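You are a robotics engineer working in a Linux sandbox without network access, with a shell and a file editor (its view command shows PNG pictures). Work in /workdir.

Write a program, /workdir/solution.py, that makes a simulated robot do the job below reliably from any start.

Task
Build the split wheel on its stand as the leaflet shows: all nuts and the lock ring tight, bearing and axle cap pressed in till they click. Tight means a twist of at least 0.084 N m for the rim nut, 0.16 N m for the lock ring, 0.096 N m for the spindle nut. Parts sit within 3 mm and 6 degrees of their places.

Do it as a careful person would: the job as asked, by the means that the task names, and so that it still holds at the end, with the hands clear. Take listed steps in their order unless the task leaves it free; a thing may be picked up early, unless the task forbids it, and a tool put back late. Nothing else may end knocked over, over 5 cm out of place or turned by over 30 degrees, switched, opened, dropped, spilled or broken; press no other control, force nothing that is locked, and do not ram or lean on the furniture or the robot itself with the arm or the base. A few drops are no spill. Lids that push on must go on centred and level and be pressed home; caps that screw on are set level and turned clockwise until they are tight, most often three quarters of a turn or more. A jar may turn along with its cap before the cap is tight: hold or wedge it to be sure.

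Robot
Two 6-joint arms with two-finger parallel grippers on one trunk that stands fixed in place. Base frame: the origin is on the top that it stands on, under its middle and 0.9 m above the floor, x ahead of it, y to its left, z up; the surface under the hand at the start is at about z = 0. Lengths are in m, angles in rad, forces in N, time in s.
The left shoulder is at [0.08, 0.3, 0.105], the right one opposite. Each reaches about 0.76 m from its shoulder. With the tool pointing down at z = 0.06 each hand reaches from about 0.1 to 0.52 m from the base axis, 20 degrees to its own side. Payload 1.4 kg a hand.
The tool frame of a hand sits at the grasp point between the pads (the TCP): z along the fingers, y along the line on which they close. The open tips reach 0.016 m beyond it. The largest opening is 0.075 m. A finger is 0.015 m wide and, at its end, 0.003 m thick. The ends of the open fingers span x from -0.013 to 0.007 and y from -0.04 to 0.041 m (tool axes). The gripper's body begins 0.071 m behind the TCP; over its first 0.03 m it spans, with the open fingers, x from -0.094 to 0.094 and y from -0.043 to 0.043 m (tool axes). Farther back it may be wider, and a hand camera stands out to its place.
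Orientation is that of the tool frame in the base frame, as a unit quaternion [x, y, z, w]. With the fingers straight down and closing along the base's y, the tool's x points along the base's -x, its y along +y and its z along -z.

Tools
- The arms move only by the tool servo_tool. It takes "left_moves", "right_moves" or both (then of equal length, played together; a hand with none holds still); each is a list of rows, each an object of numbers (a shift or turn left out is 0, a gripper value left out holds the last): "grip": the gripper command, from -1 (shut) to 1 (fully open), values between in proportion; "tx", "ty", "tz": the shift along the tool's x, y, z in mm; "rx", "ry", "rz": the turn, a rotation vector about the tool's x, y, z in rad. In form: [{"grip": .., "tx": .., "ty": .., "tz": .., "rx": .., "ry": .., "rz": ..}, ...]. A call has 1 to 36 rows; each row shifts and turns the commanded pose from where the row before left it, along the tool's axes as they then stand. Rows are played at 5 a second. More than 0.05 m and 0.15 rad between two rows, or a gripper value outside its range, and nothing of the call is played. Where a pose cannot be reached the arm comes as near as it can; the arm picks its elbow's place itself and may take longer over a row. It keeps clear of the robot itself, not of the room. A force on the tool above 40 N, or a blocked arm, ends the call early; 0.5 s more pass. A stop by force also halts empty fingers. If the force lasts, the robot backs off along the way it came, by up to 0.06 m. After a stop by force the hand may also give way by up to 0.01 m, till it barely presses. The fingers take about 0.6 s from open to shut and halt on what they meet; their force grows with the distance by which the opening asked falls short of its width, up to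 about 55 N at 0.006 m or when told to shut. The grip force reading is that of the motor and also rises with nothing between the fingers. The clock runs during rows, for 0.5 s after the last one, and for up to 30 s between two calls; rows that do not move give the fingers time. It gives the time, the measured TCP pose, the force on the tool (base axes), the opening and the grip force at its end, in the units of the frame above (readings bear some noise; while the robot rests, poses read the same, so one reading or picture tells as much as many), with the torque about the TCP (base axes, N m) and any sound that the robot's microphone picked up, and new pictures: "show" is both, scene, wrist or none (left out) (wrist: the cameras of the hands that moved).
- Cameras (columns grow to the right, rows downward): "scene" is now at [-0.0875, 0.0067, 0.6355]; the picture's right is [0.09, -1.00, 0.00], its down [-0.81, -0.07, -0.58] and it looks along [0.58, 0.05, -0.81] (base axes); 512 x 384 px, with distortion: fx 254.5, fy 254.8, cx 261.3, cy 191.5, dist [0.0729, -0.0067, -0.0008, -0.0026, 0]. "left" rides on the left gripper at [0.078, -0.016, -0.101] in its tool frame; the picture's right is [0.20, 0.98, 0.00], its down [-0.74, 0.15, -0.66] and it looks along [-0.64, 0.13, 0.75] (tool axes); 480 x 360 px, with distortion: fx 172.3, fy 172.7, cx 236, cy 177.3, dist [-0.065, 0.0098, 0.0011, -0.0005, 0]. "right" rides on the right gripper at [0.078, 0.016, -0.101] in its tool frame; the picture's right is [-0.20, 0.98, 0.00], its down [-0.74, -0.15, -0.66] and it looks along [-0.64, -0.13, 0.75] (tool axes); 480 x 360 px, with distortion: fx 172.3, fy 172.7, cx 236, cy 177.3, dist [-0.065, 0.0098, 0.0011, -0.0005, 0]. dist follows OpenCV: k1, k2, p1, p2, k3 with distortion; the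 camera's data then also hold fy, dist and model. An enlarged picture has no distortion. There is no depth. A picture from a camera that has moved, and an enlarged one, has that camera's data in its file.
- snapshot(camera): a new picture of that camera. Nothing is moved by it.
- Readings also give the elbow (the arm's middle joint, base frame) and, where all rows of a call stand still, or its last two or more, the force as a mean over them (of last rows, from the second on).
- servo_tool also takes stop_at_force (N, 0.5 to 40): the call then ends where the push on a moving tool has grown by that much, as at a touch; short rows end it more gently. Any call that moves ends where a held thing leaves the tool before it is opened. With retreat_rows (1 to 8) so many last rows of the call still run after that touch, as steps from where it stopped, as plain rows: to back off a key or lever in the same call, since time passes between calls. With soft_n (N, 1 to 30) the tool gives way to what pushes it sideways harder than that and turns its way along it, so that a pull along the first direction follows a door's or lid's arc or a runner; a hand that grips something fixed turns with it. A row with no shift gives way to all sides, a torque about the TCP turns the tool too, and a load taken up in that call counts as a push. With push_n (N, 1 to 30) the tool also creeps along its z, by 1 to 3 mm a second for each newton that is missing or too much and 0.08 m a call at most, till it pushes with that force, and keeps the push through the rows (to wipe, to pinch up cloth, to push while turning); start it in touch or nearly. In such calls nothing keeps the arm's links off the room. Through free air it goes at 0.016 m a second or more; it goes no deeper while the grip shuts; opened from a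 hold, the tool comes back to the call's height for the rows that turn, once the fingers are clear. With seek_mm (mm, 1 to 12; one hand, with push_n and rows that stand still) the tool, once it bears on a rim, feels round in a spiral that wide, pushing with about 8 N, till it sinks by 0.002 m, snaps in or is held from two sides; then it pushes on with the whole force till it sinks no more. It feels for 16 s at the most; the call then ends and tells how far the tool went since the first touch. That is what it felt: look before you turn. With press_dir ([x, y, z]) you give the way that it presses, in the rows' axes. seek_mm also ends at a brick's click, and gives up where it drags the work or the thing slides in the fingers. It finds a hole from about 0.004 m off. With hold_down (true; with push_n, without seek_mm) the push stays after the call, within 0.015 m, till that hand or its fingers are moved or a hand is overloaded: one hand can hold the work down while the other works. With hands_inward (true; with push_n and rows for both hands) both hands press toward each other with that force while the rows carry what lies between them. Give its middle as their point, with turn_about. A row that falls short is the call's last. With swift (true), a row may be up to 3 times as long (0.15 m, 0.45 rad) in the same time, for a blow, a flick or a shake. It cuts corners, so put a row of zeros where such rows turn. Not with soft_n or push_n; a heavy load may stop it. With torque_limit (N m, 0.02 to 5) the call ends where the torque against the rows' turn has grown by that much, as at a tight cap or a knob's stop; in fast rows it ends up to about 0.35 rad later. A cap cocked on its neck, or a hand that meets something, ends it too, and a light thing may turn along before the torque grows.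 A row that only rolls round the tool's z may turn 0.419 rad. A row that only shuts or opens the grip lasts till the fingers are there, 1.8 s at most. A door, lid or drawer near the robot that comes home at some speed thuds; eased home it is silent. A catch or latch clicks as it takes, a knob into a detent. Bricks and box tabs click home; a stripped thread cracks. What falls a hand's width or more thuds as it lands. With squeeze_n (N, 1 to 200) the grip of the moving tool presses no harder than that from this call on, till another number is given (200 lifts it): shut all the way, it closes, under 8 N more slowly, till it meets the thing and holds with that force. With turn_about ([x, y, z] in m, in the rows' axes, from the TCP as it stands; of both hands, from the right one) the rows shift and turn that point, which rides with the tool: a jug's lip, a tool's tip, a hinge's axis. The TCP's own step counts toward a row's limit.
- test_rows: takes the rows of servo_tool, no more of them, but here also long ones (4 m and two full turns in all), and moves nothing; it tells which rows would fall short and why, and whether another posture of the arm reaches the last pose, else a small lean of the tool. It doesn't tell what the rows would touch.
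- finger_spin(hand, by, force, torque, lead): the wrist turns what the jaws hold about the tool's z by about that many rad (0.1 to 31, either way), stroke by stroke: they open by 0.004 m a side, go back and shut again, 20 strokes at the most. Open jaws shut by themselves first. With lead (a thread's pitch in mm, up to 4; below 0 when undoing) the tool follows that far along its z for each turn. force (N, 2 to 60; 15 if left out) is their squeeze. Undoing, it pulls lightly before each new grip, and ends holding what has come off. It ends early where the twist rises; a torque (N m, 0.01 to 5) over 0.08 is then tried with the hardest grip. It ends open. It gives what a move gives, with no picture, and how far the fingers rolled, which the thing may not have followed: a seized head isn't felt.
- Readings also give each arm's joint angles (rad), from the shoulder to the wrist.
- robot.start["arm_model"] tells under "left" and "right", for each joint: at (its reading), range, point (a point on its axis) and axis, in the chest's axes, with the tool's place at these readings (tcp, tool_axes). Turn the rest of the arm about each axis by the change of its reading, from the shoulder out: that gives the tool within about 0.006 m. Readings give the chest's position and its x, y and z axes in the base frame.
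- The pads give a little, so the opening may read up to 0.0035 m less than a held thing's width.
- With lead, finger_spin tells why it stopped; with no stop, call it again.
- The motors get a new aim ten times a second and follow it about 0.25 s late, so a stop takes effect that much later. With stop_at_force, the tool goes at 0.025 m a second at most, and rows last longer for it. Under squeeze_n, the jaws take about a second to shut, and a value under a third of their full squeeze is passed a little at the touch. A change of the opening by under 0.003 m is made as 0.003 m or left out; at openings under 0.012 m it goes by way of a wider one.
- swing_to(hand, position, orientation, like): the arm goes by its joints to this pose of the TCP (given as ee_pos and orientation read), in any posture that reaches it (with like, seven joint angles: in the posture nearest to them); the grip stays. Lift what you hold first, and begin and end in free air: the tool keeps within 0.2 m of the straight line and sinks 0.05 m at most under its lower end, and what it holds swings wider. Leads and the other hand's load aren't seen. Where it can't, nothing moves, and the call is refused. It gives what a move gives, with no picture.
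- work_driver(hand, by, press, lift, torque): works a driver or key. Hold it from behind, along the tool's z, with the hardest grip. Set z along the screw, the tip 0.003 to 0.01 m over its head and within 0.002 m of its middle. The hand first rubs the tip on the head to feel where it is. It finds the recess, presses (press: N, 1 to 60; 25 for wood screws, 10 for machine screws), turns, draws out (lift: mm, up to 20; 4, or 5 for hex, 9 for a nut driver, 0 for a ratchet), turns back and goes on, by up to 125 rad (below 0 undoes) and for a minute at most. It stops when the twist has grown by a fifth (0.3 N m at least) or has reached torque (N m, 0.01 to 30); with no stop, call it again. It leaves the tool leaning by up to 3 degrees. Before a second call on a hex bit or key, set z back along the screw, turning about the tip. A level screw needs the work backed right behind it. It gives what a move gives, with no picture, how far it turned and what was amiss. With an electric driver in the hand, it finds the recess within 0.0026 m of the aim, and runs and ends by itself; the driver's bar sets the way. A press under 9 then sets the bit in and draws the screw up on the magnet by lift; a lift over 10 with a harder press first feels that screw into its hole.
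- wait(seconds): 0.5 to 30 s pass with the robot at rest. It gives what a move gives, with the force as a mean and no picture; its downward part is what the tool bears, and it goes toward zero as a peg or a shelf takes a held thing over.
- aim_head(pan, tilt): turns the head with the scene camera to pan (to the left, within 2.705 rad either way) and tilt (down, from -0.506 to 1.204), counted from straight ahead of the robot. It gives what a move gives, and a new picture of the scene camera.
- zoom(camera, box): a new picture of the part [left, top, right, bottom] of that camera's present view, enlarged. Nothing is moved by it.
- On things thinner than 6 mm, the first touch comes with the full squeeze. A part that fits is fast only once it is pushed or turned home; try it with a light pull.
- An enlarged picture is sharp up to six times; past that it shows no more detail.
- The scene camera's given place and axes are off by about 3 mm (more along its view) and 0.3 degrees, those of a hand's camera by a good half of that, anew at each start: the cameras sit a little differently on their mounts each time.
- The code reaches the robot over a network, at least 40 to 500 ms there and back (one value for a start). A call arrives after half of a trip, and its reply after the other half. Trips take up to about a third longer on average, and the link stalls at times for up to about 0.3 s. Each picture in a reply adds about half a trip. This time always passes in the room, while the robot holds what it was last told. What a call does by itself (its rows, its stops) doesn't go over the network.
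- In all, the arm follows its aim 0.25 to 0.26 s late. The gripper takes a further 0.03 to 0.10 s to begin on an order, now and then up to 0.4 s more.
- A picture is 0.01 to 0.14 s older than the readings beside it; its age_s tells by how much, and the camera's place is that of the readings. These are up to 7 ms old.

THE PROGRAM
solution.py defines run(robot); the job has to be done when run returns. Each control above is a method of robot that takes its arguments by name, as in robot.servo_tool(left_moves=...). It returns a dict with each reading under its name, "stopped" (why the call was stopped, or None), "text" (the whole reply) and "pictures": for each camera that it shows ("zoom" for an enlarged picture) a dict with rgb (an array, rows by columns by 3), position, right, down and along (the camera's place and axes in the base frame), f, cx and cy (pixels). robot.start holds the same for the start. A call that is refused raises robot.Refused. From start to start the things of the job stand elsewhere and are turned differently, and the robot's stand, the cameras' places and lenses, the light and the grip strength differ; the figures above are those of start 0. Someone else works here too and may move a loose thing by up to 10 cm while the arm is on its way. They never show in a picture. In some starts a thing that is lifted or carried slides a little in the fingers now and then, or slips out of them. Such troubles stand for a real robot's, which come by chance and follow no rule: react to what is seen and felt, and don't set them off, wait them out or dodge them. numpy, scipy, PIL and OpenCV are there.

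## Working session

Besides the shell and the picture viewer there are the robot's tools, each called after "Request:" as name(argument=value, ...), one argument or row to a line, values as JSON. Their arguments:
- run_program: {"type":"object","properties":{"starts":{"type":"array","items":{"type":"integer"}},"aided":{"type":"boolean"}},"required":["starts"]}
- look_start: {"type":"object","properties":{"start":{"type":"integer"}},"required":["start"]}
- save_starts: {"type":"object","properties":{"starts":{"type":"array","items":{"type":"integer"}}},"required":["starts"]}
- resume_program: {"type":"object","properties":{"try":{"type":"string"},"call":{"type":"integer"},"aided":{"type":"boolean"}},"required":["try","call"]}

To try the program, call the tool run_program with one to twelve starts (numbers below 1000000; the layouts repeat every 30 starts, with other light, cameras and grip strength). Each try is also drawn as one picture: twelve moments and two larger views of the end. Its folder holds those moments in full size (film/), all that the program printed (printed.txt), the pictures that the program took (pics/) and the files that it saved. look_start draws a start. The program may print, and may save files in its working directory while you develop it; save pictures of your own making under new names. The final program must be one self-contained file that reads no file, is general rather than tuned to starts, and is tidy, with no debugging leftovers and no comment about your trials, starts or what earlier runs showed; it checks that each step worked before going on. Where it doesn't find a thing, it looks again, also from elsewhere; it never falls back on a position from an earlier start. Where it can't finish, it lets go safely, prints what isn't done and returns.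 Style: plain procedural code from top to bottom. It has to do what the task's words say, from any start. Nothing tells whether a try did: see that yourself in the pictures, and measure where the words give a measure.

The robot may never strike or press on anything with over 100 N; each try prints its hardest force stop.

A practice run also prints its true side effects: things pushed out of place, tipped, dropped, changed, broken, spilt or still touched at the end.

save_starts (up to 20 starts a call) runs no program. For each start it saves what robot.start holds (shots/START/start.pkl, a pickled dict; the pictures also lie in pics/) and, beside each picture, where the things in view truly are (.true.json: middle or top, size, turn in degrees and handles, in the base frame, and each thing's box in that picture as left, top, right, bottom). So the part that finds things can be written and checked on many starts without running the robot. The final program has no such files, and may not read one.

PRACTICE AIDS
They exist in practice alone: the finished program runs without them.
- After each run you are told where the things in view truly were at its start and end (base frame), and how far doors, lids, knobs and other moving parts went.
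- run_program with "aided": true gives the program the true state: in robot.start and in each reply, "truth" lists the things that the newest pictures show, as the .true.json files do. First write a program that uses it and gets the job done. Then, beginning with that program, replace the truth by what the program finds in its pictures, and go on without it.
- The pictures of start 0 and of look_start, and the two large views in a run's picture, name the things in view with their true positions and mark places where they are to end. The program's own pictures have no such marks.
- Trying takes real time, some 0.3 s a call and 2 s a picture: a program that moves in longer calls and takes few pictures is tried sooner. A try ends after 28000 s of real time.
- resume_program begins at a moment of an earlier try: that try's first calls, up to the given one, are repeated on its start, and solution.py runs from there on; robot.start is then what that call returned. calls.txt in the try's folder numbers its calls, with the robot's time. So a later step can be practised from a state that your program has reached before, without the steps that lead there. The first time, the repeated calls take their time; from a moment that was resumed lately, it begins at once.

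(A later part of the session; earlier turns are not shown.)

```bash
cd /workdir/runs; grep -h -o 'heard.*' 011_start*/log.txt | sort | uniq -c; for s in 0 1 2 4 5 9 10; do echo "-- $s"; grep -h '=line_up\|=sink_to\|FEEL_ROUND\|PRINT\|JOB\|REST' 011_start$s/log.txt | sed -e 's/  */ /g' -e 's/-> None //' | cut -c1-125 ; done | head -150
```

```text
      1 heard: snap
-- 0
 18 53.5 JOB R
 33 83.8 =line_up off [-1.4 -0.31 83.2 0.12 0.12 -0.09] TRUTH [312.0 92.0 152.0] t0 y-90.0 
 38 90.7 =line_up off [-0.89 -0.44 48.7 -0.04 -0.13 -0.26] TRUTH [313.0 92.0 118.0] t1 y-90.0 
 40 93.1 =sink_to -> True off [0.24 -0.45 40.6 -0.38 -0.04 -0.13] TRUTH [314.0 92.0 110.0] t1 y-90.0 
 43 96.7 =line_up off [0.61 -0.00 26.8 -0.24 -0.31 0.36] TRUTH [314.0 92.0 96.0] t1 y-90.0 
 45 99.2 =sink_to -> True off [-0.34 0.76 17.6 0.16 -0.32 0.14] TRUTH [314.0 93.0 86.0] t0 y-90.0 
 47 102.0 =sink_to -> True off [-0.41 0.58 0.22 0.31 -0.03 -0.23] TRUTH [314.0 93.0 69.0] t0 y-90.0 
 50 106.5 JOB w0
 63 135.3 =line_up off [0.73 0.38 16.4 -0.16 -0.25 -0.00] TRUTH [349.0 128.0 86.0] t2 y-167.0 
 65 137.2 =sink_to -> True off [0.33 0.22 8.5 -0.69 -0.33 -0.00] TRUTH [349.0 128.0 78.0] t1 y-168.0 
 67 138.8 =sink_to -> True off [0.38 0.15 5.8 -0.34 -0.16 -0.00] TRUTH [349.0 128.0 75.0] t1 y-168.0 
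 70 142.9 JOB n0
 87 174.9 =line_up off [-0.36 0.09 14.0 -0.15 -0.51 0.00] TRUTH [348.0 128.0 89.0] t0 y-30.0 
 89 176.8 =sink_to -> True off [0.07 0.07 7.5 0.01 -0.82 0.00] TRUTH [349.0 128.0 82.0] t0 y-30.0 
 91 178.4 =sink_to -> True off [0.13 0.09 7.4 -0.07 -0.77 0.00] TRUTH [349.0 128.0 82.0] t0 y-30.0 
 91 178.4 REST 7.392114724373608
 188 357.0 JOB w1
 201 387.0 =line_up off [0.74 0.04 16.6 -0.13 0.23 0.00] TRUTH [279.0 57.0 86.0] t1 y-165.0 
 203 389.1 =sink_to -> True off [0.11 0.60 6.3 -0.28 -0.15 -0.00] TRUTH [278.0 58.0 76.0] t1 y-165.0 
 205 390.9 =sink_to -> True off [-0.17 0.65 3.5 -0.16 0.10 0.00] TRUTH [278.0 58.0 73.0] t1 y-165.0 
 208 394.4 JOB n1!
 221 417.0 =line_up off [-0.52 0.28 16.7 -0.21 0.13 -0.00] TRUTH [279.0 57.0 91.0] t0 y-106.0 
 223 419.2 FEEL_ROUND left [-3.0 2.0 -1.5 0.65 0.64 -0.00] 0.0025
 225 424.3 FEEL_ROUND left [-3.0 2.7 -1.5 0.92 0.80 -0.01] 0.004
 227 429.5 =sink_to -> False off [1.9 -1.6 12.5 -0.23 -0.70 0.00] TRUTH [282.0 55.0 87.0] t0 y-105.0 
 228 431.8 PRINT Trouble with the rim nut: dev: on top.
 237 444.0 =line_up off [-0.46 0.26 15.9 -0.20 -0.17 0.00] TRUTH [278.0 58.0 91.0] t0 y-106.0 
 239 446.3 =sink_to -> True off [-0.00 -0.05 7.2 -0.40 -0.18 0.00] TRUTH [278.0 57.0 82.0] t0 y-106.0 
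 241 448.1 =sink_to -> True off [-0.08 -0.17 7.1 -0.48 -0.10 0.00] TRUTH [278.0 57.0 82.0] t0 y-106.0 
 241 448.1 REST 7.127114296800199
-- 1
 18 53.1 JOB R
 33 84.2 =line_up off [-1.3 -0.33 82.7 0.01 0.12 0.17] TRUTH [312.0 92.0 151.0] t0 y-90.0 
 42 97.3 =line_up off [-2.4 0.21 47.7 0.44 0.11 -0.15] TRUTH [312.0 92.0 116.0] t0 y-90.0 
 44 99.6 =sink_to -> True off [0.24 0.85 39.7 0.00 -0.09 -0.05] TRUTH [314.0 93.0 108.0] t0 y-90.0 
 47 102.9 =line_up off [0.75 0.21 28.8 -0.28 -0.09 0.10] TRUTH [315.0 92.0 97.0] t0 y-90.0 
 49 105.3 =sink_to -> True off [0.61 0.24 16.3 -0.20 0.02 0.32] TRUTH [315.0 92.0 85.0] t0 y-90.0 
 51 107.8 =sink_to -> True off [0.28 -0.08 0.31 0.22 0.36 -0.05] TRUTH [314.0 92.0 69.0] t0 y-90.0 
 54 112.5 JOB w2
 69 142.3 =line_up off [-0.42 -0.22 17.9 0.47 0.11 0.00] TRUTH [277.0 127.0 87.0] t1 y-91.0 
 71 144.4 =sink_to -> True off [0.06 0.59 6.7 0.13 -0.11 -0.00] TRUTH [278.0 128.0 76.0] t0 y-91.0 
 73 146.2 =sink_to -> True off [0.31 0.41 2.9 -0.13 -0.02 0.00] TRUTH [278.0 127.0 73.0] t0 y-91.0 
 76 150.0 JOB n2
 91 190.6 =line_up off [0.48 -0.13 17.2 -0.22 -0.11 0.00] TRUTH [279.0 128.0 91.0] t1 y105.0 
 93 192.9 =sink_to -> True off [0.26 -0.03 8.0 0.08 -0.18 -0.00] TRUTH [278.0 128.0 82.0] t0 y105.0 
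 95 194.8 =sink_to -> True off [0.28 -0.03 7.8 -0.07 -0.31 0.00] TRUTH [278.0 128.0 82.0] t0 y105.0 
 95 194.8 REST 7.840953896066511
 169 341.3 JOB w3
 188 382.1 =line_up off [0.71 -0.15 16.0 -0.14 -0.32 -0.00] TRUTH [349.0 57.0 86.0] t1 y-176.0 
 190 384.1 FEEL_ROUND left [-0.39 0.05 -1.5 0.65 -0.07 -0.00] 0.0025
 192 389.3 =sink_to -> True off [0.02 -0.21 7.4 -0.49 0.12 0.00] TRUTH [349.0 57.0 77.0] t1 y-176.0 
 194 391.2 =sink_to -> True off [0.02 -0.24 5.4 -0.57 0.27 0.00] TRUTH [349.0 57.0 75.0] t1 y-176.0 
 197 395.4 JOB n3
 218 448.8 =line_up off [-0.13 -0.47 16.4 0.38 0.32 -0.00] TRUTH [349.0 57.0 91.0] t0 y-1.0 
 220 451.0 =sink_to -> True off [-0.12 -0.69 7.0 0.27 0.02 -0.00] TRUTH [349.0 56.0 82.0] t0 y-1.0 
 222 452.9 =sink_to -> True off [-0.13 -0.73 7.0 0.29 -0.07 0.00] TRUTH [349.0 56.0 82.0] t0 y-1.0 
 222 452.9 REST 6.985971648059697
-- 2
 18 54.9 JOB S
 33 90.5 JOB T
 48 124.2 =line_up off [0.16 0.83 79.5 0.37 0.06 -0.00] TRUTH [313.0 94.0 158.0] t1 y-59.0 
 50 126.5 =sink_to -> True off [0.06 -0.12 70.9 -0.01 0.05 0.00] TRUTH [313.0 93.0 149.0] t1 y-59.0 
 52 130.5 =sink_to -> True off [0.98 -0.34 19.1 -0.04 -0.40 0.00] TRUTH [314.0 92.0 97.0] t1 y-59.0 
 55 135.2 JOB B
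 72 165.2 =line_up off [0.50 0.01 43.5 -0.15 -0.21 0.00] TRUTH 
 74 168.0 =sink_to -> True off [-0.30 0.44 31.4 -0.01 0.35 0.00] TRUTH 
 76 171.4 =sink_to -> True off [0.12 0.46 6.8 -0.39 -0.06 -0.00] TRUTH 
 97 206.9 JOB G
 108 229.4 =line_up off [0.47 0.64 36.3 -0.20 -0.20 0.00] TRUTH [314.0 93.0 146.0] t0 y-75.0 
 110 231.9 =sink_to -> True off [0.81 0.12 25.1 -0.26 0.14 -0.00] TRUTH [314.0 92.0 135.0] t0 y-75.0 
 112 234.9 =sink_to -> True off [0.35 0.36 0.43 -0.23 0.23 -0.00] TRUTH [314.0 93.0 110.0] t0 y-75.0 
 115 239.7 JOB W
 128 263.2 =line_up off [0.28 -0.54 25.0 0.03 -0.10 -0.00] TRUTH [314.0 92.0 142.0] t0 y-105.0 
 130 265.8 =sink_to -> True off [-0.34 0.05 13.3 0.14 0.07 0.00] TRUTH [313.0 92.0 130.0] t0 y-105.0 
 132 268.6 =sink_to -> True off [-0.06 0.09 1.3 -0.74 -0.85 0.00] TRUTH [313.0 93.0 117.0] t0 y-105.0 
 135 273.3 JOB N
 148 300.9 =line_up off [0.58 0.48 20.3 0.04 0.16 -0.00] TRUTH 
 150 303.2 FEEL_ROUND left [-0.53 -0.37 -1.5 0.66 0.72 0.00] 0.0025
 152 308.7 FEEL_ROUND left [-0.59 -0.23 -1.5 0.78 0.42 0.00] 0.004
 154 314.3 =sink_to -> False off [0.59 0.09 20.3 -0.55 -0.40 -0.00] TRUTH 
 155 316.9 PRINT Trouble with the spindle nut: dev: on top.
 158 321.1 =line_up off [-0.11 0.06 23.8 0.13 0.46 -0.00] TRUTH 
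 160 323.7 =sink_to -> True off [-1.0 0.09 10.8 0.13 0.38 -0.00] TRUTH 
 162 326.2 =sink_to -> True off [-0.94 0.02 10.8 -0.23 0.40 0.00] TRUTH 
 162 326.2 REST 10.775179301563368
 221 463.4 PRINT Trouble with the spindle nut: it binds before it is home.
 243 500.9 PRINT Trouble with the spindle nut: it binds before it is home.
-- 4
 18 58.6 JOB R
 31 91.4 =line_up off [-0.15 -0.76 84.0 0.10 -0.18 0.00] TRUTH [314.0 91.0 153.0] t0 y-90.0 
 34 96.2 =line_up off [0.14 0.22 47.8 0.18 -0.11 -0.08] TRUTH [314.0 92.0 117.0] t0 y-90.0 
 36 99.0 =sink_to -> True off [0.40 0.19 39.8 -0.20 0.18 -0.03] TRUTH [314.0 92.0 108.0] t0 y-90.0 
 39 102.9 =line_up off [0.01 0.57 26.3 -0.18 0.17 0.07] TRUTH [314.0 93.0 95.0] t0 y-90.0 
 41 105.6 =sink_to -> True off [0.05 0.60 17.8 -0.07 -0.02 -0.33] TRUTH [314.0 93.0 86.0] t0 y-90.0 
 43 108.8 =sink_to -> True off [-0.08 -0.17 0.49 0.10 0.05 -0.44] TRUTH [314.0 92.0 69.0] t0 y-90.0 
 46 114.0 JOB D
 57 140.8 =line_up off [-1.3 -0.90 65.8 -0.21 -0.16 -0.00] TRUTH [312.0 91.0 148.0] t0 y-30.0 
 60 145.1 =line_up off [-0.59 -0.27 31.0 0.06 0.17 0.00] TRUTH [313.0 92.0 113.0] t0 y-30.0 
 62 147.8 =sink_to -> True off [0.50 -0.12 19.3 0.19 0.17 -0.00] TRUTH [314.0 92.0 101.0] t0 y-30.0 
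 64 151.1 =sink_to -> True off [0.19 0.33 0.53 0.12 0.54 0.00] TRUTH [315.0 92.0 82.0] t1 y-30.0 
 67 156.0 JOB O
 83 194.7 =line_up off [-0.46 0.23 56.7 0.23 0.10 -0.00] TRUTH [314.0 92.0 147.0] t0 y-58.0 
 90 207.5 =line_up off [0.18 0.46 21.3 0.00 -0.15 0.00] TRUTH [314.0 92.0 112.0] t0 y-57.0 
 92 210.6 =sink_to -> True off [-0.12 0.47 10.5 -0.15 -0.05 -0.00] TRUTH [314.0 93.0 101.0] t0 y-58.0 
 94 214.1 =sink_to -> True off [0.90 -0.37 0.07 -0.32 -0.22 0.00] TRUTH [315.0 92.0 91.0] t1 y-58.0 
 97 218.8 JOB L
 108 245.4 =line_up off [-0.79 -0.80 47.0 0.14 -0.48 0.00] TRUTH [313.0 92.0 146.0] t0 y-36.0 
 113 253.3 =line_up off [-0.15 -0.27 14.1 0.29 -0.01 -0.00] TRUTH [315.0 92.0 113.0] t0 y-36.0 
 115 256.3 =sink_to -> True off [-0.38 0.06 4.0 -0.04 -0.23 0.00] TRUTH [314.0 92.0 103.0] t0 y-36.0 
 117 258.8 =sink_to -> True off [-0.48 0.07 4.1 -0.18 -0.14 -0.00] TRUTH [314.0 93.0 103.0] t0 y-36.0 
 154 352.1 PRINT Trouble with the lock ring: the fingers did not get hold of it.
-- 5
 18 55.3 JOB Y
 31 84.0 =line_up off [-0.42 -1.3 114.7 0.18 0.15 0.00] TRUTH [313.0 91.0 161.0] t0 y-121.0 
 34 89.2 =line_up off [-0.62 -0.17 37.7 -0.26 -0.29 0.00] TRUTH [313.0 93.0 84.0] t0 y-121.0 
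 36 91.9 =sink_to -> True off [-0.50 0.38 26.1 -0.11 -0.11 0.00] TRUTH [313.0 93.0 73.0] t0 y-121.0 
 38 94.4 =sink_to -> True off [0.08 -0.18 14.1 -0.10 -0.16 0.00] TRUTH [314.0 93.0 61.0] t0 y-121.0 
 41 98.6 JOB R
 54 131.4 =line_up off [0.49 0.49 85.1 0.16 0.09 -0.10] TRUTH [314.0 93.0 154.0] t0 y-90.0 
 61 142.0 =line_up off [-0.08 0.43 49.7 0.19 -0.24 -0.01] TRUTH [313.0 93.0 119.0] t1 y-90.0 
 63 144.6 =sink_to -> True off [0.65 0.11 38.9 -0.45 -0.00 -0.21] TRUTH [314.0 93.0 108.0] t1 y-90.0 
 66 147.9 =line_up off [0.68 0.04 26.7 -0.34 -0.07 0.11] TRUTH [314.0 93.0 96.0] t1 y-90.0 
 68 150.6 =sink_to -> True off [0.32 0.14 16.9 0.11 0.03 -0.11] TRUTH [314.0 93.0 86.0] t0 y-90.0 
 70 153.8 =sink_to -> True off [0.47 0.30 -0.33 -0.43 -0.34 -0.45] TRUTH [314.0 93.0 69.0] t0 y-90.0 
 73 158.7 JOB w0
 80 173.9 PRINT Trouble with the rim washer: its place can't be reached with this grip.
 81 176.3 PRINT Trouble with the rim washer: its place can't be reached with this grip.
 105 217.2 =line_up off [0.42 0.26 16.4 0.13 -0.36 -0.00] TRUTH [351.0 129.0 83.0] t1 y-145.0 
 107 219.4 FEEL_ROUND left [-0.43 -0.25 -1.5 -0.65 0.13 -0.00] 0.0025
 109 224.8 FEEL_ROUND left [-0.28 -0.31 -1.5 0.63 -0.15 -0.00] 0.004
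 111 230.2 =sink_to -> False off [0.28 0.29 16.4 -0.26 0.08 0.00] TRUTH [351.0 129.0 83.0] t2 y-144.0 
 117 238.9 =line_up off [0.22 -0.76 18.4 0.26 -0.16 0.00] TRUTH [351.0 127.0 85.0] t2 y-145.0 
 119 241.2 =sink_to -> True off [-1.2 -0.11 8.2 -0.75 0.86 0.00] TRUTH [350.0 128.0 75.0] t2 y-145.0 
 121 243.1 =sink_to -> True off [-1.5 0.10 5.0 -0.70 0.36 0.00] TRUTH [349.0 128.0 71.0] t2 y-145.0 
 124 247.2 JOB w1
 137 277.1 =line_up off [0.73 0.45 17.9 0.30 0.10 -0.00] TRUTH [278.0 58.0 88.0] t1 y-165.0 
 139 279.6 =sink_to -> True off [0.78 -0.55 5.8 1.0 2.5 -0.03] TRUTH [278.0 57.0 76.0] t0 y-165.0 
 141 281.9 =sink_to -> True off [1.5 -0.57 2.2 -0.52 0.75 0.00] TRUTH [278.0 58.0 73.0] t3 y-165.0 
 144 286.0 JOB w2
 155 310.4 =line_up off [-0.16 -0.70 18.4 0.03 -0.29 -0.00] TRUTH [277.0 127.0 88.0] t1 y-91.0 
 157 312.9 =sink_to -> True off [0.53 -0.33 8.0 -0.02 -0.12 0.00] TRUTH [278.0 127.0 78.0] t1 y-91.0 
 159 314.8 =sink_to -> True off [0.55 1.2 4.1 0.07 -0.21 -0.00] TRUTH [278.0 128.0 74.0] t1 y-90.0 
 162 318.9 JOB w3
 174 346.6 =line_up off [0.34 -0.18 18.0 0.11 -0.57 -0.00] TRUTH [349.0 57.0 87.0] t1 y-166.0 
 176 349.0 =sink_to -> True off [-0.06 0.51 5.1 -0.00 0.24 -0.00] TRUTH [349.0 58.0 75.0] t1 y-165.0 
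 178 351.1 =sink_to -> True off [0.38 0.34 2.2 0.49 0.64 -0.00] TRUTH [349.0 57.0 72.0] t1 y-165.0 
-- 9
 18 54.6 JOB R
 31 82.1 =line_up off [1.3 0.28 84.9 0.03 -0.44 0.18] TRUTH [315.0 92.0 154.0] t1 y-90.0 
```

```bash
cd /workdir/runs; f(){ awk -v a=$2 -v b=$3 '$1>=a && $1<=b' 011_start$1/log.txt | grep -v 'HOME_IN\|WITHDRAW\|CALL_UP\|PARK' | sed -e 's/  */ /g' -e 's/-> None //' -e "s/{'run_up': np.True_}/RU/" | cut -c1-215; }; f 0 216 224; echo; f 5 73 106
```

```text
 216 411.3 > l 14 F [1.0 -1.3 0.20] Tq [-0.01 0.01 0.02] w 12.1 gf 54.9 z 115.8 q5,7 [0.69 0.62] 
 216 411.3 =travel left [271.7 61.0 106.1] yaw -15 miss [-2.5 0.11 -2.8 0.09 0.28 -0.15] lag [-0.50 -0.51 0.86] 
 216 411.3 LINE_UP left rim nut 0.0158 0.0007
 217 411.3 look m=0.67 n=299 dtool [0.69 -0.48 0.05 0.11 -0.07 -0.02] | held m=0.80 n=91 d [-0.06 -0.25 -0.01 -0.07 -0.05 0.05] 
 218 414.1 > l 8 F [-1.0 -1.3 0.40] Tq [0.00 -0.02 0.01] w 12.1 gf 54.8 z 111.0 q5,7 [0.68 0.63] 
 218 414.1 =move left [271.7 61.2 103.6] yaw -15 RU miss [1.5 0.17 -0.59 0.28 0.05 0.21] lag [0.96 -0.35 0.22] 
 219 414.1 look m=0.74 n=315 dtool [-1.3 -1.0 0.26 -0.01 -0.06 -0.02] | held m=0.79 n=91 d [0.04 0.03 0.04 -0.03 -0.25 -0.07] 
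 220 417.0 > l 8 F [0.10 -0.60 0.40] Tq [0.00 0.04 0.05] w 12.1 gf 55.0 z 110.9 q5,7 [0.68 0.62] 
 220 417.0 =move left [271.8 61.2 103.6] yaw -15 RU miss [0.47 -0.25 -0.84 0.23 -0.05 -0.17] lag [1.4 -0.60 -0.62] 
 221 417.0 look m=0.74 n=311 dtool [-0.03 0.08 0.05 0.03 0.01 -0.01] | held m=0.84 n=90 d [-0.01 -0.00 0.01 -0.02 0.08 0.08] 
 221 417.0 =line_up off [-0.52 0.28 16.7 -0.21 0.13 -0.00] TRUTH [279.0 57.0 91.0] t0 y-106.0 
 221 417.0 SINK_TO left rim nut 0.0053 0.0037
 222 419.2 > l 5 F [0.40 -0.30 2.4] Tq [0.03 0.08 -0.04] w 12.1 gf 55.0 z 106.4 q5,7 [0.64 0.62] 
 222 419.2 =move left [271.8 61.2 93.1] yaw -15 0.005 miss [-2.5 2.5 -6.8 0.69 0.54 -0.09] lag [-1.1 1.8 -7.6] 
 223 419.2 look m=0.68 n=333 dtool [0.29 0.66 0.31 0.02 -0.05 0.03] | held m=0.80 n=87 d [0.01 -0.00 0.00 0.02 -0.05 -0.00] 
 223 419.2 FEEL_ROUND left [-3.0 2.0 -1.5 0.65 0.64 -0.00] 0.0025
 224 424.3 > l 20 F [-0.40 0.70 2.7] Tq [-0.03 0.01 0.01] w 12.1 gf 54.7 z 106.2 q5,7 [0.63 0.62] 

 73 158.7 look m=0.81 n=641 dtool [0.22 -0.50 0.13 -0.01 -0.16 0.05] | outer rim m=0.79 n=309 d [0.33 0.14 -0.41 0.01 0.35 -0.02] TRUTH [314.0 93.0 69.0] t0 y-90.0 
 73 158.7 RESULT outer rim [0.33 0.14 -0.41 0.01 0.35 -0.02] TRUTH [314.0 93.0 69.0] t0 y-90.0
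 73 158.7 JOB w0
 73 158.7 CHECKPOINT rim washer
 73 158.7 =plan_carry rim washer rim washer -> plan left cost 1.3 pitch 0 
 73 158.7 TAKE rim washer plan left cost 1.3 pitch 0
 74 167.8 > l 31 F [0.20 -1.0 1.0] Tq [0.01 0.01 -0.02] w 31.1 gf 0.0 z 55.4 q5,7 [1.1 0.59] 
 74 167.8 =travel left [395.5 423.0 53.5] yaw 60 0.031 miss [0.27 0.59 -2.8 -0.03 0.10 0.02] lag [0.26 0.59 -2.8] 
 75 167.8 look m=0.77 n=182 dtool [-0.22 0.67 0.22 0.04 -0.02 0.02] | rim washer m=0.79 n=58 d [0.38 -0.05 -0.01 0.00 0.00 0.00] TRUTH [392.0 422.0 19.0] t0 y-90.0 
 76 170.2 > l 6 F [0.20 -0.30 -0.10] Tq [0.02 -0.01 0.00] w 31.1 gf 0.1 z 30.9 q5,7 [1.1 0.59] 
 76 170.2 =move left [395.9 423.0 31.5] yaw 60 miss [0.71 -0.24 -0.56 -0.05 0.13 0.00] lag [0.75 0.26 -3.3] 
 77 170.2 look m=0.80 n=248 dtool [-0.03 0.23 -0.61 -0.21 0.07 0.01] | rim washer m=0.82 n=108 d [-0.09 0.02 0.05 0.00 0.00 0.00] TRUTH [392.0 422.0 19.0] t0 y-90.0 
 78 171.8 > l 1 {'squeeze_n': 200} F [-1.5 0.50 -0.40] Tq [0.01 0.00 0.00] w 15.7 gf 59.6 z 29.5 q5,7 [1.0 0.59] 
 79 173.9 > l 7 F [0.50 -0.50 -0.30] Tq [0.02 -0.03 0.00] w 15.7 gf 60.2 z 50.9 q5,7 [1.1 0.59] 
 79 173.9 =move left [395.3 422.6 57.0] yaw 60 0.006 miss [0.81 0.57 5.7 0.37 -0.71 0.01] lag [1.1 1.2 2.9] 
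 80 173.9 look m=0.83 n=232 dtool [0.28 -0.09 -0.00 -0.01 0.00 0.01] | held m=0.87 n=90 d [-0.54 -0.73 1.8 0.18 -0.12 0.00] MOVED 
 80 173.9 DELIVER left rim washer
 80 173.9 PRINT Trouble with the rim washer: its place can't be reached with this grip.
 80 173.9 BACK_OFF left
 81 176.3 > l 5 F [0.60 -0.20 -0.20] Tq [-0.02 -0.01 0.00] w 15.7 gf 59.8 z 67.4 q5,7 [1.2 0.59] 
 81 176.3 =move left [394.8 421.9 67.3] yaw 60 miss [-0.11 0.09 -0.48 -0.17 0.04 0.05] lag [0.87 1.1 2.5] 
 81 176.3 DELIVER left rim washer
 81 176.3 PRINT Trouble with the rim washer: its place can't be reached with this grip.
 81 176.3 BACK_OFF left
 82 178.2 > l 5 F [0.70 0.30 -0.80] Tq [0.00 0.02 -0.03] w 15.7 gf 60.1 z 83.7 q5,7 [1.3 0.59] 
 82 178.2 =move left [394.9 421.8 83.8] yaw 60 miss [-0.21 -0.95 -0.26 0.03 0.15 -0.06] lag [0.53 0.13 2.2] 
 82 178.2 SET_DOWN left
 82 178.2 =plan_rest left -> [314.6 228.8 15.1] yaw -75 
 83 186.1 > l 31 F [-1.2 0.80 -0.30] Tq [-0.01 0.03 0.00] w 15.7 gf 59.8 z 52.6 q5,7 [1.0 -0.02] 
 83 186.1 =travel left [314.9 228.6 50.3] yaw -15 miss [-1.0 0.58 -2.7 0.58 0.74 -0.22] lag [-0.37 0.30 -1.2] 
 84 186.1 look m=0.91 n=23 dtool [-0.02 -0.67 0.17 -0.05 -0.01 -0.04] | held m=0.94 n=54 d [0.01 -0.05 -0.25 0.14 0.51 -0.00] UNPLACED 
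 85 188.8 > l 7 F [-0.30 0.50 -0.60] Tq [0.00 0.01 -0.01] w 15.7 gf 60.2 z 32.9 q5,7 [0.96 -0.02] 
 85 188.8 =move left [314.8 228.7 33.6] yaw -15 0.004 miss [0.41 0.05 0.14 -0.24 -0.47 0.02] lag [-0.03 0.40 -0.99] 
 86 188.8 look m=0.88 n=16 dtool [0.53 -0.19 0.31 -0.04 -0.03 0.04] | held m=0.81 n=54 d [-0.01 -0.01 0.03 -0.06 -0.24 -0.00] UNPLACED 
 87 190.9 > l 5 F [0.90 -0.10 3.8] Tq [0.03 -0.01 0.00] w 15.7 gf 60.0 z 24.9 q5,7 [0.92 -0.02] 
 87 190.9 =move left [314.8 228.7 24.1] yaw -15 0.004 miss [-0.28 0.22 -1.4 0.04 0.43 0.14] lag [-0.36 0.64 -2.4] 
 87 190.9 LET_GO left loose [314.9 228.6 9.0] yaw -75
 88 192.3 > l 3 F [-0.10 0.40 -0.10] Tq [0.00 0.00 -0.02] w 23.8 gf 0.1 z 25.1 q5,7 [0.92 -0.02] 
 88 192.3 =move left [315.1 228.5 25.5] yaw -15 {'opening': 0.024} miss [0.41 0.20 -0.19 0.10 -0.13 -0.00] lag [0.40 0.21 -0.20] 
 89 194.1 > l 5 F [-0.70 0.30 -0.80] Tq [0.00 -0.02 0.02] w 23.8 gf 0.0 z 39.8 q5,7 [0.98 -0.02] 
 89 194.1 =move left [314.7 228.3 41.7] yaw -15 miss [1.6 -0.33 1.4 -0.19 -0.44 -0.11] lag [1.6 -0.32 1.4] 
 89 194.1 =plan_carry rim washer rim washer -> plan left cost 1.9 pitch 0 feels 
 89 194.1 TAKE rim washer plan left cost 1.9 pitch 0 feels
 90 196.1 > l 2 F [-0.30 0.50 -1.4] Tq [0.02 0.00 -0.01] w 30.8 gf 0.0 z 46.7 q5,7 [1.0 -0.02] 
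 90 196.1 =travel left [314.9 228.6 47.0] yaw -15 0.031 miss [0.36 0.02 -0.19 -0.10 -0.29 -0.10] lag [0.36 0.03 -0.19] 
 91 196.1 look m=0.91 n=77 dtool [0.16 -0.53 0.19 -0.04 -0.01 -0.00] | rim washer m=0.92 n=61 d [0.73 0.24 0.01 0.00 0.00 0.00] TRUTH [313.0 227.0 10.0] t0 y-171.0 
 92 198.5 > l 6 F [0.50 0.10 -0.20] Tq [-0.01 0.05 0.02] w 30.8 gf 0.1 z 26.3 q5,7 [0.92 -0.02] 
 92 198.5 =move left [315.7 228.8 25.0] yaw -15 miss [-0.93 1.0 -2.0 0.19 0.50 -0.10] lag [-0.59 1.1 -2.2] 
 93 198.5 look m=0.84 n=113 dtool [-0.22 0.13 -0.27 0.00 0.03 -0.01] | rim washer m=0.84 n=113 d [0.11 0.13 0.01 0.00 0.00 0.00] TRUTH [313.0 227.0 10.0] t0 y-171.0 
 94 201.2 > l 8 F [-0.20 0.10 0.30] Tq [0.03 -0.02 -0.02] w 30.8 gf 0.1 z 24.6 q5,7 [0.92 -0.03] 
 94 201.2 =move left [315.8 229.0 25.0] yaw -15 RU miss [0.70 -0.09 -0.10 -0.01 -0.09 0.27] lag [0.06 0.97 -2.3] 
 95 201.2 look m=0.77 n=114 dtool [0.16 -0.25 0.05 -0.01 0.00 -0.01] | rim washer m=0.77 n=114 d [-0.05 0.29 0.00 0.00 0.00 0.00] TRUTH [313.0 227.0 10.0] t0 y-171.0 
 96 203.0 > l 3 F [0.20 -0.50 4.3] Tq [0.08 -0.01 -0.01] w 30.8 gf 0.0 z 24.4 q5,7 [0.92 -0.03] 
 97 204.1 > l 1 {'squeeze_n': 200} F [0.40 -0.80 3.4] Tq [0.07 0.01 0.02] w 15.4 gf 60.0 z 24.5 q5,7 [0.92 -0.03] 
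 98 206.4 > l 8 F [-0.10 0.00 -0.30] Tq [0.02 -0.02 -0.01] w 15.4 gf 60.1 z 48.6 q5,7 [1.0 -0.03] 
 98 206.4 =move left [315.8 229.8 52.1] yaw -15 0.006 miss [1.8 -0.61 3.0 -0.20 -0.44 -0.00] lag [1.4 0.40 0.73] 
 99 206.4 look m=0.00 n=0 dtool [-0.04 0.21 0.01 0.00 -0.01 0.00] | held m=0.76 n=85 d [-0.12 -0.15 2.5 0.36 1.4 0.01] UNPLACED 
 99 206.4 DELIVER left rim washer
 99 206.4 =plan_goal left rim washer -> [351.5 128.5 68.0] yaw -60 
 100 210.8 > l 13 F [0.20 -0.40 -0.20] Tq [0.00 -0.01 -0.01] w 15.4 gf 60.5 z 107.2 q5,7 [1.3 0.44] 
 100 210.8 =travel left [351.2 128.6 101.9] yaw -0 miss [-0.99 0.09 -4.4 0.42 0.20 0.30] lag [0.19 0.41 -3.5] 
 100 210.8 LINE_UP left rim washer 0.0178 0.0007
 101 210.8 look m=0.73 n=254 dtool [0.44 0.55 0.06 -0.03 -0.01 -0.00] | held m=0.74 n=86 d [0.01 0.22 0.05 -0.07 -1.1 0.01] 
 102 214.1 > l 8 F [0.90 -0.70 -0.10] Tq [0.03 0.01 0.00] w 15.4 gf 59.8 z 99.7 q5,7 [1.3 0.45] 
 102 214.1 =move left [351.5 128.4 99.3] yaw -0 RU miss [1.4 1.8 0.55 -0.20 0.24 -0.09] lag [1.5 2.3 -3.0] 
 103 214.1 look m=0.80 n=235 dtool [-0.64 -1.3 -0.22 -0.01 -0.03 -0.13] | held m=0.87 n=86 d [-0.01 -0.40 0.16 0.14 0.29 0.00] 
 104 217.2 > l 8 F [0.60 -1.6 2.0] Tq [0.02 0.00 0.01] w 15.4 gf 60.0 z 98.9 q5,7 [1.3 0.44] 
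 104 217.2 =move left [351.4 128.8 99.2] yaw -0 RU miss [-0.48 -0.38 1.3 -0.08 0.06 -0.24] lag [1.0 2.0 -1.7] 
 105 217.2 look m=0.76 n=235 dtool [-0.08 -0.08 0.05 0.02 -0.00 -0.04] | held m=0.80 n=86 d [0.00 -0.06 -0.05 0.04 -0.29 -0.00] 
 105 217.2 =line_up off [0.42 0.26 16.4 0.13 -0.36 -0.00] TRUTH [351.0 129.0 83.0] t1 y-145.0 
 105 217.2 SINK_TO left rim washer 0.0073 0.0037
 106 219.4 > l 4 F [0.10 -0.30 4.9] Tq [0.00 -0.04 -0.02] w 15.4 gf 60.4 z 98.4 q5,7 [1.2 0.44] 
 106 219.4 =move left [351.5 128.9 88.7] yaw -0 0.005 miss [0.09 0.14 -8.6 0.44 0.68 0.12] lag [1.0 2.1 -10.3] 
```

```bash
cd /workdir/runs; f(){ awk -v a=$2 -v b=$3 '$1>=a && $1<=b' 011_start$1/log.txt | grep -v 'HOME_IN\|WITHDRAW\|CALL_UP\|PARK\|=move\|=swing' | sed -e 's/  */ /g' -e 's/-> None //' -e "s/{'run_up': np.True_}/RU/" -e 's/dtool \[[^]]*\]//' -e "s/'//g" | cut -c1-175; }; f 4 118 185
```

```text
 118 262.4 > l 8 {swift: False, torque_limit: 0.5} F [-1.3 0.70 0.90] Tq [0.16 -0.29 0.02] w 46.4 gf 58.1 z 115.3 q5,7 [1.2 -0.59] 
 118 262.4 LET_GO left placed [312.7 85.5 98.6] yaw -0
 119 263.9 > l 3 F [-0.20 -0.40 0.70] Tq [-0.02 0.03 -0.04] w 54.2 gf 0.0 z 114.9 q5,7 [1.2 -0.59] 
 120 266.1 > l 6 F [-0.30 0.10 -0.70] Tq [0.01 -0.01 0.01] w 54.2 gf 0.1 z 137.2 q5,7 [1.3 -0.59] 
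 121 266.1 look m=0.87 n=795  | lock ring m=0.87 n=467 d [-0.06 0.13 0.09 -0.07 -0.17 0.26] TRUTH [314.0 92.0 103.0] t0 y-96.0 
 121 266.1 SCREW_DOWN left lock ring lock ring
 121 266.1 =plan_strokes left lock ring lock ring -> strokes [0.00 45.0 -135.0] 
 122 274.3 > l 27 F [-1.0 0.00 -0.50] Tq [0.01 0.01 -0.02] w 59.2 gf 0.1 z 163.6 q5,7 [1.5 1.2] 
 122 274.3 =travel left [312.7 85.7 164.6] yaw 36 0.0595 miss [1.5 -0.40 0.42 2.3 2.6 0.12] lag [0.80 0.16 0.44] 
 123 274.3 look m=0.86 n=708  | lock ring m=0.87 n=373 d [-0.06 -0.24 0.27 0.06 0.11 0.02] TRUTH [314.0 92.0 103.0] t0 y-96.0 
 124 278.1 > l 9 F [-0.90 -1.1 -0.10] Tq [0.06 0.03 -0.01] w 59.2 gf 0.0 z 121.6 q5,7 [1.4 1.2] 
 125 278.1 look m=0.80 n=744  | lock ring m=0.86 n=473 d [-0.02 -0.12 -0.05 0.25 -0.03 -0.07] TRUTH [314.0 92.0 103.0] t0 y-96.0 
 126 281.9 > l 9 F [0.30 -0.60 0.10] Tq [0.03 -0.01 0.02] w 59.2 gf 0.1 z 115.8 q5,7 [1.4 1.4] 
 127 281.9 look m=0.86 n=741  | lock ring m=0.89 n=476 d [-0.01 -0.07 0.10 0.20 0.04 0.08] TRUTH [314.0 92.0 103.0] t0 y-96.0 
 128 285.7 > l 9 F [0.70 -1.9 0.40] Tq [0.01 0.04 0.01] w 59.2 gf 0.0 z 119.6 q5,7 [1.4 1.2] 
 129 285.7 look m=0.83 n=737  | lock ring m=0.86 n=472 d [-0.06 0.02 -0.04 0.07 -0.14 0.13] TRUTH [314.0 92.0 103.0] t0 y-96.0 
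 130 290.1 > l 13 {swift: True, torque_limit: 0.3, squeeze_n: 30} F [2.5 -2.1 2.9] Tq [0.28 0.25 0.07] w 46.1 gf 25.9 z 117.7 q5,7 [1.4 -1.5] 
 131 293.8 > l 13 {swift: True} F [-1.9 1.7 -0.50] Tq [-0.01 -0.05 0.01] w 59.2 gf 0.1 z 116.9 q5,7 [1.4 1.4] 
 132 293.8 look m=0.84 n=730  | lock ring m=0.88 n=468 d [0.07 0.01 -0.06 0.01 0.18 0.47] TRUTH [314.0 92.0 102.0] t0 y94.0 
 133 298.8 > l 14 {swift: True, torque_limit: 0.3, squeeze_n: 30} F [1.7 0.10 2.2] Tq [-0.05 0.01 0.07] w 46.1 gf 26.7 z 116.4 q5,7 [1.4 -1.5] 
 134 302.5 > l 14 {swift: True} F [1.9 -0.60 1.0] Tq [0.02 0.02 -0.05] w 59.2 gf 0.0 z 116.6 q5,7 [1.4 1.4] 
 135 302.5 look m=0.84 n=732  | lock ring m=0.87 n=469 d [-0.02 -0.05 0.14 0.04 -0.03 0.01] TRUTH [314.0 92.0 102.0] t0 y-86.0 
 136 307.4 > l 14 {swift: True, torque_limit: 0.3, squeeze_n: 30} F [1.3 -0.40 1.7] Tq [0.03 0.02 0.03] w 46.1 gf 27.1 z 116.2 q5,7 [1.4 -1.5] 
 137 311.1 > l 13 {swift: True} F [0.60 -0.10 -0.40] Tq [-0.03 0.01 -0.02] w 59.2 gf 0.1 z 116.2 q5,7 [1.4 1.4] 
 138 311.1 look m=0.84 n=726  | lock ring m=0.85 n=466 d [-0.02 -0.01 0.01 0.09 -0.05 0.07] TRUTH [314.0 92.0 101.0] t0 y94.0 
 139 316.0 > l 14 {swift: True, torque_limit: 0.3, squeeze_n: 30} F [1.1 -2.2 2.0] Tq [0.06 0.07 0.06] w 46.1 gf 26.9 z 115.6 q5,7 [1.4 -1.5] 
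 140 319.6 > l 13 {swift: True} F [-1.2 1.4 -1.3] Tq [-0.03 -0.03 -0.04] w 59.2 gf 0.1 z 115.6 q5,7 [1.4 1.4] 
 141 319.6 look m=0.83 n=729  | lock ring m=0.85 n=465 d [-0.00 -0.01 -0.03 0.06 0.00 -0.35] TRUTH [314.0 92.0 101.0] t0 y-86.0 
 142 324.5 > l 13 {swift: True, torque_limit: 0.3, squeeze_n: 30} F [4.4 -3.1 0.70] Tq [0.26 0.37 0.06] w 46.1 gf 26.8 z 115.5 q5,7 [1.4 -1.5] 
 143 328.0 > l 13 {swift: True} F [2.9 -0.60 1.4] Tq [0.02 0.02 -0.01] w 59.2 gf 0.0 z 115.7 q5,7 [1.4 1.4] 
 144 328.0 look m=0.86 n=717  | lock ring m=0.88 n=470 d [-0.02 -0.04 0.09 -0.02 -0.04 0.63] TRUTH [314.0 92.0 100.0] t0 y94.0 
 145 332.9 > l 14 {swift: True, torque_limit: 0.3, squeeze_n: 30} F [2.2 -0.70 1.0] Tq [0.02 0.04 0.31] w 46.1 gf 25.8 z 115.9 q5,7 [1.3 -1.5] 
 145 332.9 TIGHTEN left lock ring strokes [0.00 45.0 -135.0]
 146 334.2 > l 2 {swift: False} F [-0.50 1.2 1.2] Tq [0.01 0.01 0.40] w 45.8 gf 24.9 z 115.4 q5,7 [1.3 -1.6] 
 147 335.4 > l 2 {swift: False} F [-1.6 2.0 -0.30] Tq [0.01 -0.05 0.42] w 45.5 gf 27.1 z 114.7 q5,7 [1.3 -1.7] 
 148 337.2 > l 2 {swift: False} F [1.2 1.3 -0.30] Tq [0.15 0.10 0.13] w 42.6 gf 28.0 z 115.7 q5,7 [1.3 -1.8] 
 149 339.4 > l 2 {swift: False} F [-0.80 0.50 1.5] Tq [-0.04 -0.02 -0.05] w 7.5 gf 16.2 z 119.1 q5,7 [1.3 -1.9] stopped in row 2 (left hand): the held thing left the tool; the
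 150 343.1 > l 14 {swift: True} F [1.3 -0.50 0.20] Tq [-0.04 0.01 -0.02] w 59.2 gf 0.0 z 115.0 q5,7 [1.4 1.2] 
 151 343.1 look m=0.83 n=734  | lock ring m=0.84 n=471 d [-0.04 0.11 0.12 -0.10 -0.06 -2.9] TRUTH [314.0 92.0 100.0] t0 y-36.0 
 152 347.0 > l 9 F [-0.20 -1.6 -0.30] Tq [0.00 0.00 0.01] w 59.2 gf 0.0 z 116.6 q5,7 [1.4 1.4] 
 153 347.0 look m=0.84 n=719  | lock ring m=0.85 n=472 d [0.08 -0.01 0.01 -0.05 0.14 0.15] TRUTH [314.0 92.0 100.0] t0 y-36.0 
 154 352.1 > l 27 {swift: False, torque_limit: 0.3, squeeze_n: 200} F [1.7 -0.40 0.90] Tq [0.11 0.07 0.04] w 7.2 gf 58.2 z 122.8 q5,7 [1.5 0.32] stopped in row 13 (left hand):
 154 352.1 PRINT Trouble with the lock ring: the fingers did not get hold of it.
 154 352.1 BACK_OFF left
 155 353.4 > l 1 F [0.50 0.70 -0.50] Tq [0.05 0.04 0.00] w 25.2 gf 0.1 z 122.7 q5,7 [1.5 0.32] 
 156 355.6 > l 6 F [0.80 -1.6 0.50] Tq [0.03 0.03 0.00] w 25.2 gf 0.2 z 143.2 q5,7 [1.4 0.31] 
 156 355.6 LOCATE lock ring lock ring
 157 355.6 look m=0.91 n=614  
 157 355.6 find lock ring [312.0 85.7 96.6] yaw -0 lean 0 TRUTH [314.0 92.0 100.0] t0 y-36.0 0.5s
 158 355.6 look m=0.88 n=451  | lock ring m=0.96 n=166 d [0.11 -0.00 -0.17 0.26 -0.05 0.07] TRUTH [314.0 92.0 100.0] t0 y-36.0 
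 158 355.6 SCREW_DOWN left lock ring lock ring
 158 355.6 =plan_strokes left lock ring lock ring -> strokes [0.00 45.0 -135.0] 
 159 363.1 > l 16 F [-0.50 0.50 -1.4] Tq [-0.04 0.00 0.01] w 59.2 gf 0.0 z 161.6 q5,7 [1.5 1.4] 
 159 363.1 =travel left [312.1 85.7 162.3] yaw 48 0.0595 miss [0.65 -0.06 0.30 1.6 2.2 0.53] lag [0.22 0.28 0.40] 
 160 363.1 look m=0.86 n=693  | lock ring m=0.85 n=362 d [0.50 -0.22 -0.31 0.05 0.00 0.10] TRUTH [314.0 92.0 100.0] t0 y-36.0 
 161 367.0 > l 9 F [-0.90 0.40 0.70] Tq [0.01 0.00 -0.01] w 59.2 gf 0.0 z 117.2 q5,7 [1.4 1.2] 
 162 367.0 look m=0.79 n=733  | lock ring m=0.82 n=466 d [0.04 0.00 -0.18 0.20 -0.11 -0.20] TRUTH [314.0 92.0 100.0] t0 y-36.0 
 163 370.9 > l 9 F [0.90 -1.1 0.70] Tq [-0.04 0.03 0.03] w 59.2 gf 0.0 z 114.6 q5,7 [1.4 1.4] 
 164 370.9 look m=0.84 n=717  | lock ring m=0.86 n=470 d [0.05 0.02 -0.04 0.01 0.02 0.35] TRUTH [314.0 92.0 100.0] t0 y-36.0 
 165 374.7 > l 9 F [0.80 -0.30 0.60] Tq [-0.01 0.00 -0.01] w 59.2 gf 0.0 z 116.6 q5,7 [1.4 1.2] 
 166 374.7 look m=0.82 n=718  | lock ring m=0.86 n=465 d [0.04 0.06 -0.07 -0.03 -0.02 -0.09] TRUTH [314.0 92.0 100.0] t0 y-36.0 
 167 378.2 > l 26 {swift: False, torque_limit: 0.3, squeeze_n: 200} F [0.30 -0.80 -0.60] Tq [-0.05 0.04 -0.04] w 46.1 gf 57.6 z 116.8 q5,7 [1.4 1.2] stopped in row 7 (left han
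 167 378.2 TIGHTEN left lock ring strokes [0.00 45.0 -135.0]
 168 379.5 > l 2 {swift: False} F [-1.6 -0.20 1.0] Tq [0.25 0.01 0.38] w 46.1 gf 58.4 z 116.9 q5,7 [1.4 1.1] 
 169 380.7 > l 2 {swift: False} F [-0.60 1.4 -0.60] Tq [0.10 0.05 0.76] w 46.1 gf 57.3 z 117.0 q5,7 [1.4 1.1] 
 170 382.4 > l 4 F [0.80 0.00 -0.10] Tq [-0.01 0.00 0.01] w 59.2 gf 0.1 z 116.9 q5,7 [1.4 1.1] 
 171 384.4 > l 5 F [0.70 0.00 -0.40] Tq [-0.02 0.02 -0.01] w 59.2 gf 0.0 z 130.7 q5,7 [1.4 1.1] 
 172 384.4 look m=0.81 n=724  | lock ring m=0.87 n=463 d [-0.00 0.03 -0.02 -0.06 -0.00 -4.9] TRUTH [314.0 92.0 100.0] t0 y-37.0 
 172 384.4 =screw_down off [0.01 0.04 0.75 0.44 -0.14 -13.0] TRUTH [314.0 92.0 100.0] t0 y-37.0 
 172 384.4 RESULT lock ring [0.01 0.04 0.75 0.44 -0.14 -13.0] TRUTH [314.0 92.0 100.0] t0 y-37.0
 173 392.4 > l 25 F [-0.30 -1.8 -0.10] Tq [-0.06 0.00 0.00] w 75.1 gf 0.1 z 164.7 q5,7 [1.4 0.06] 
 173 392.4 =travel left [170.0 470.0 170.0] yaw 57 0.075 miss [-1.7 -1.5 3.3 0.38 0.21 0.42] lag [-1.7 -1.5 3.3] 
```

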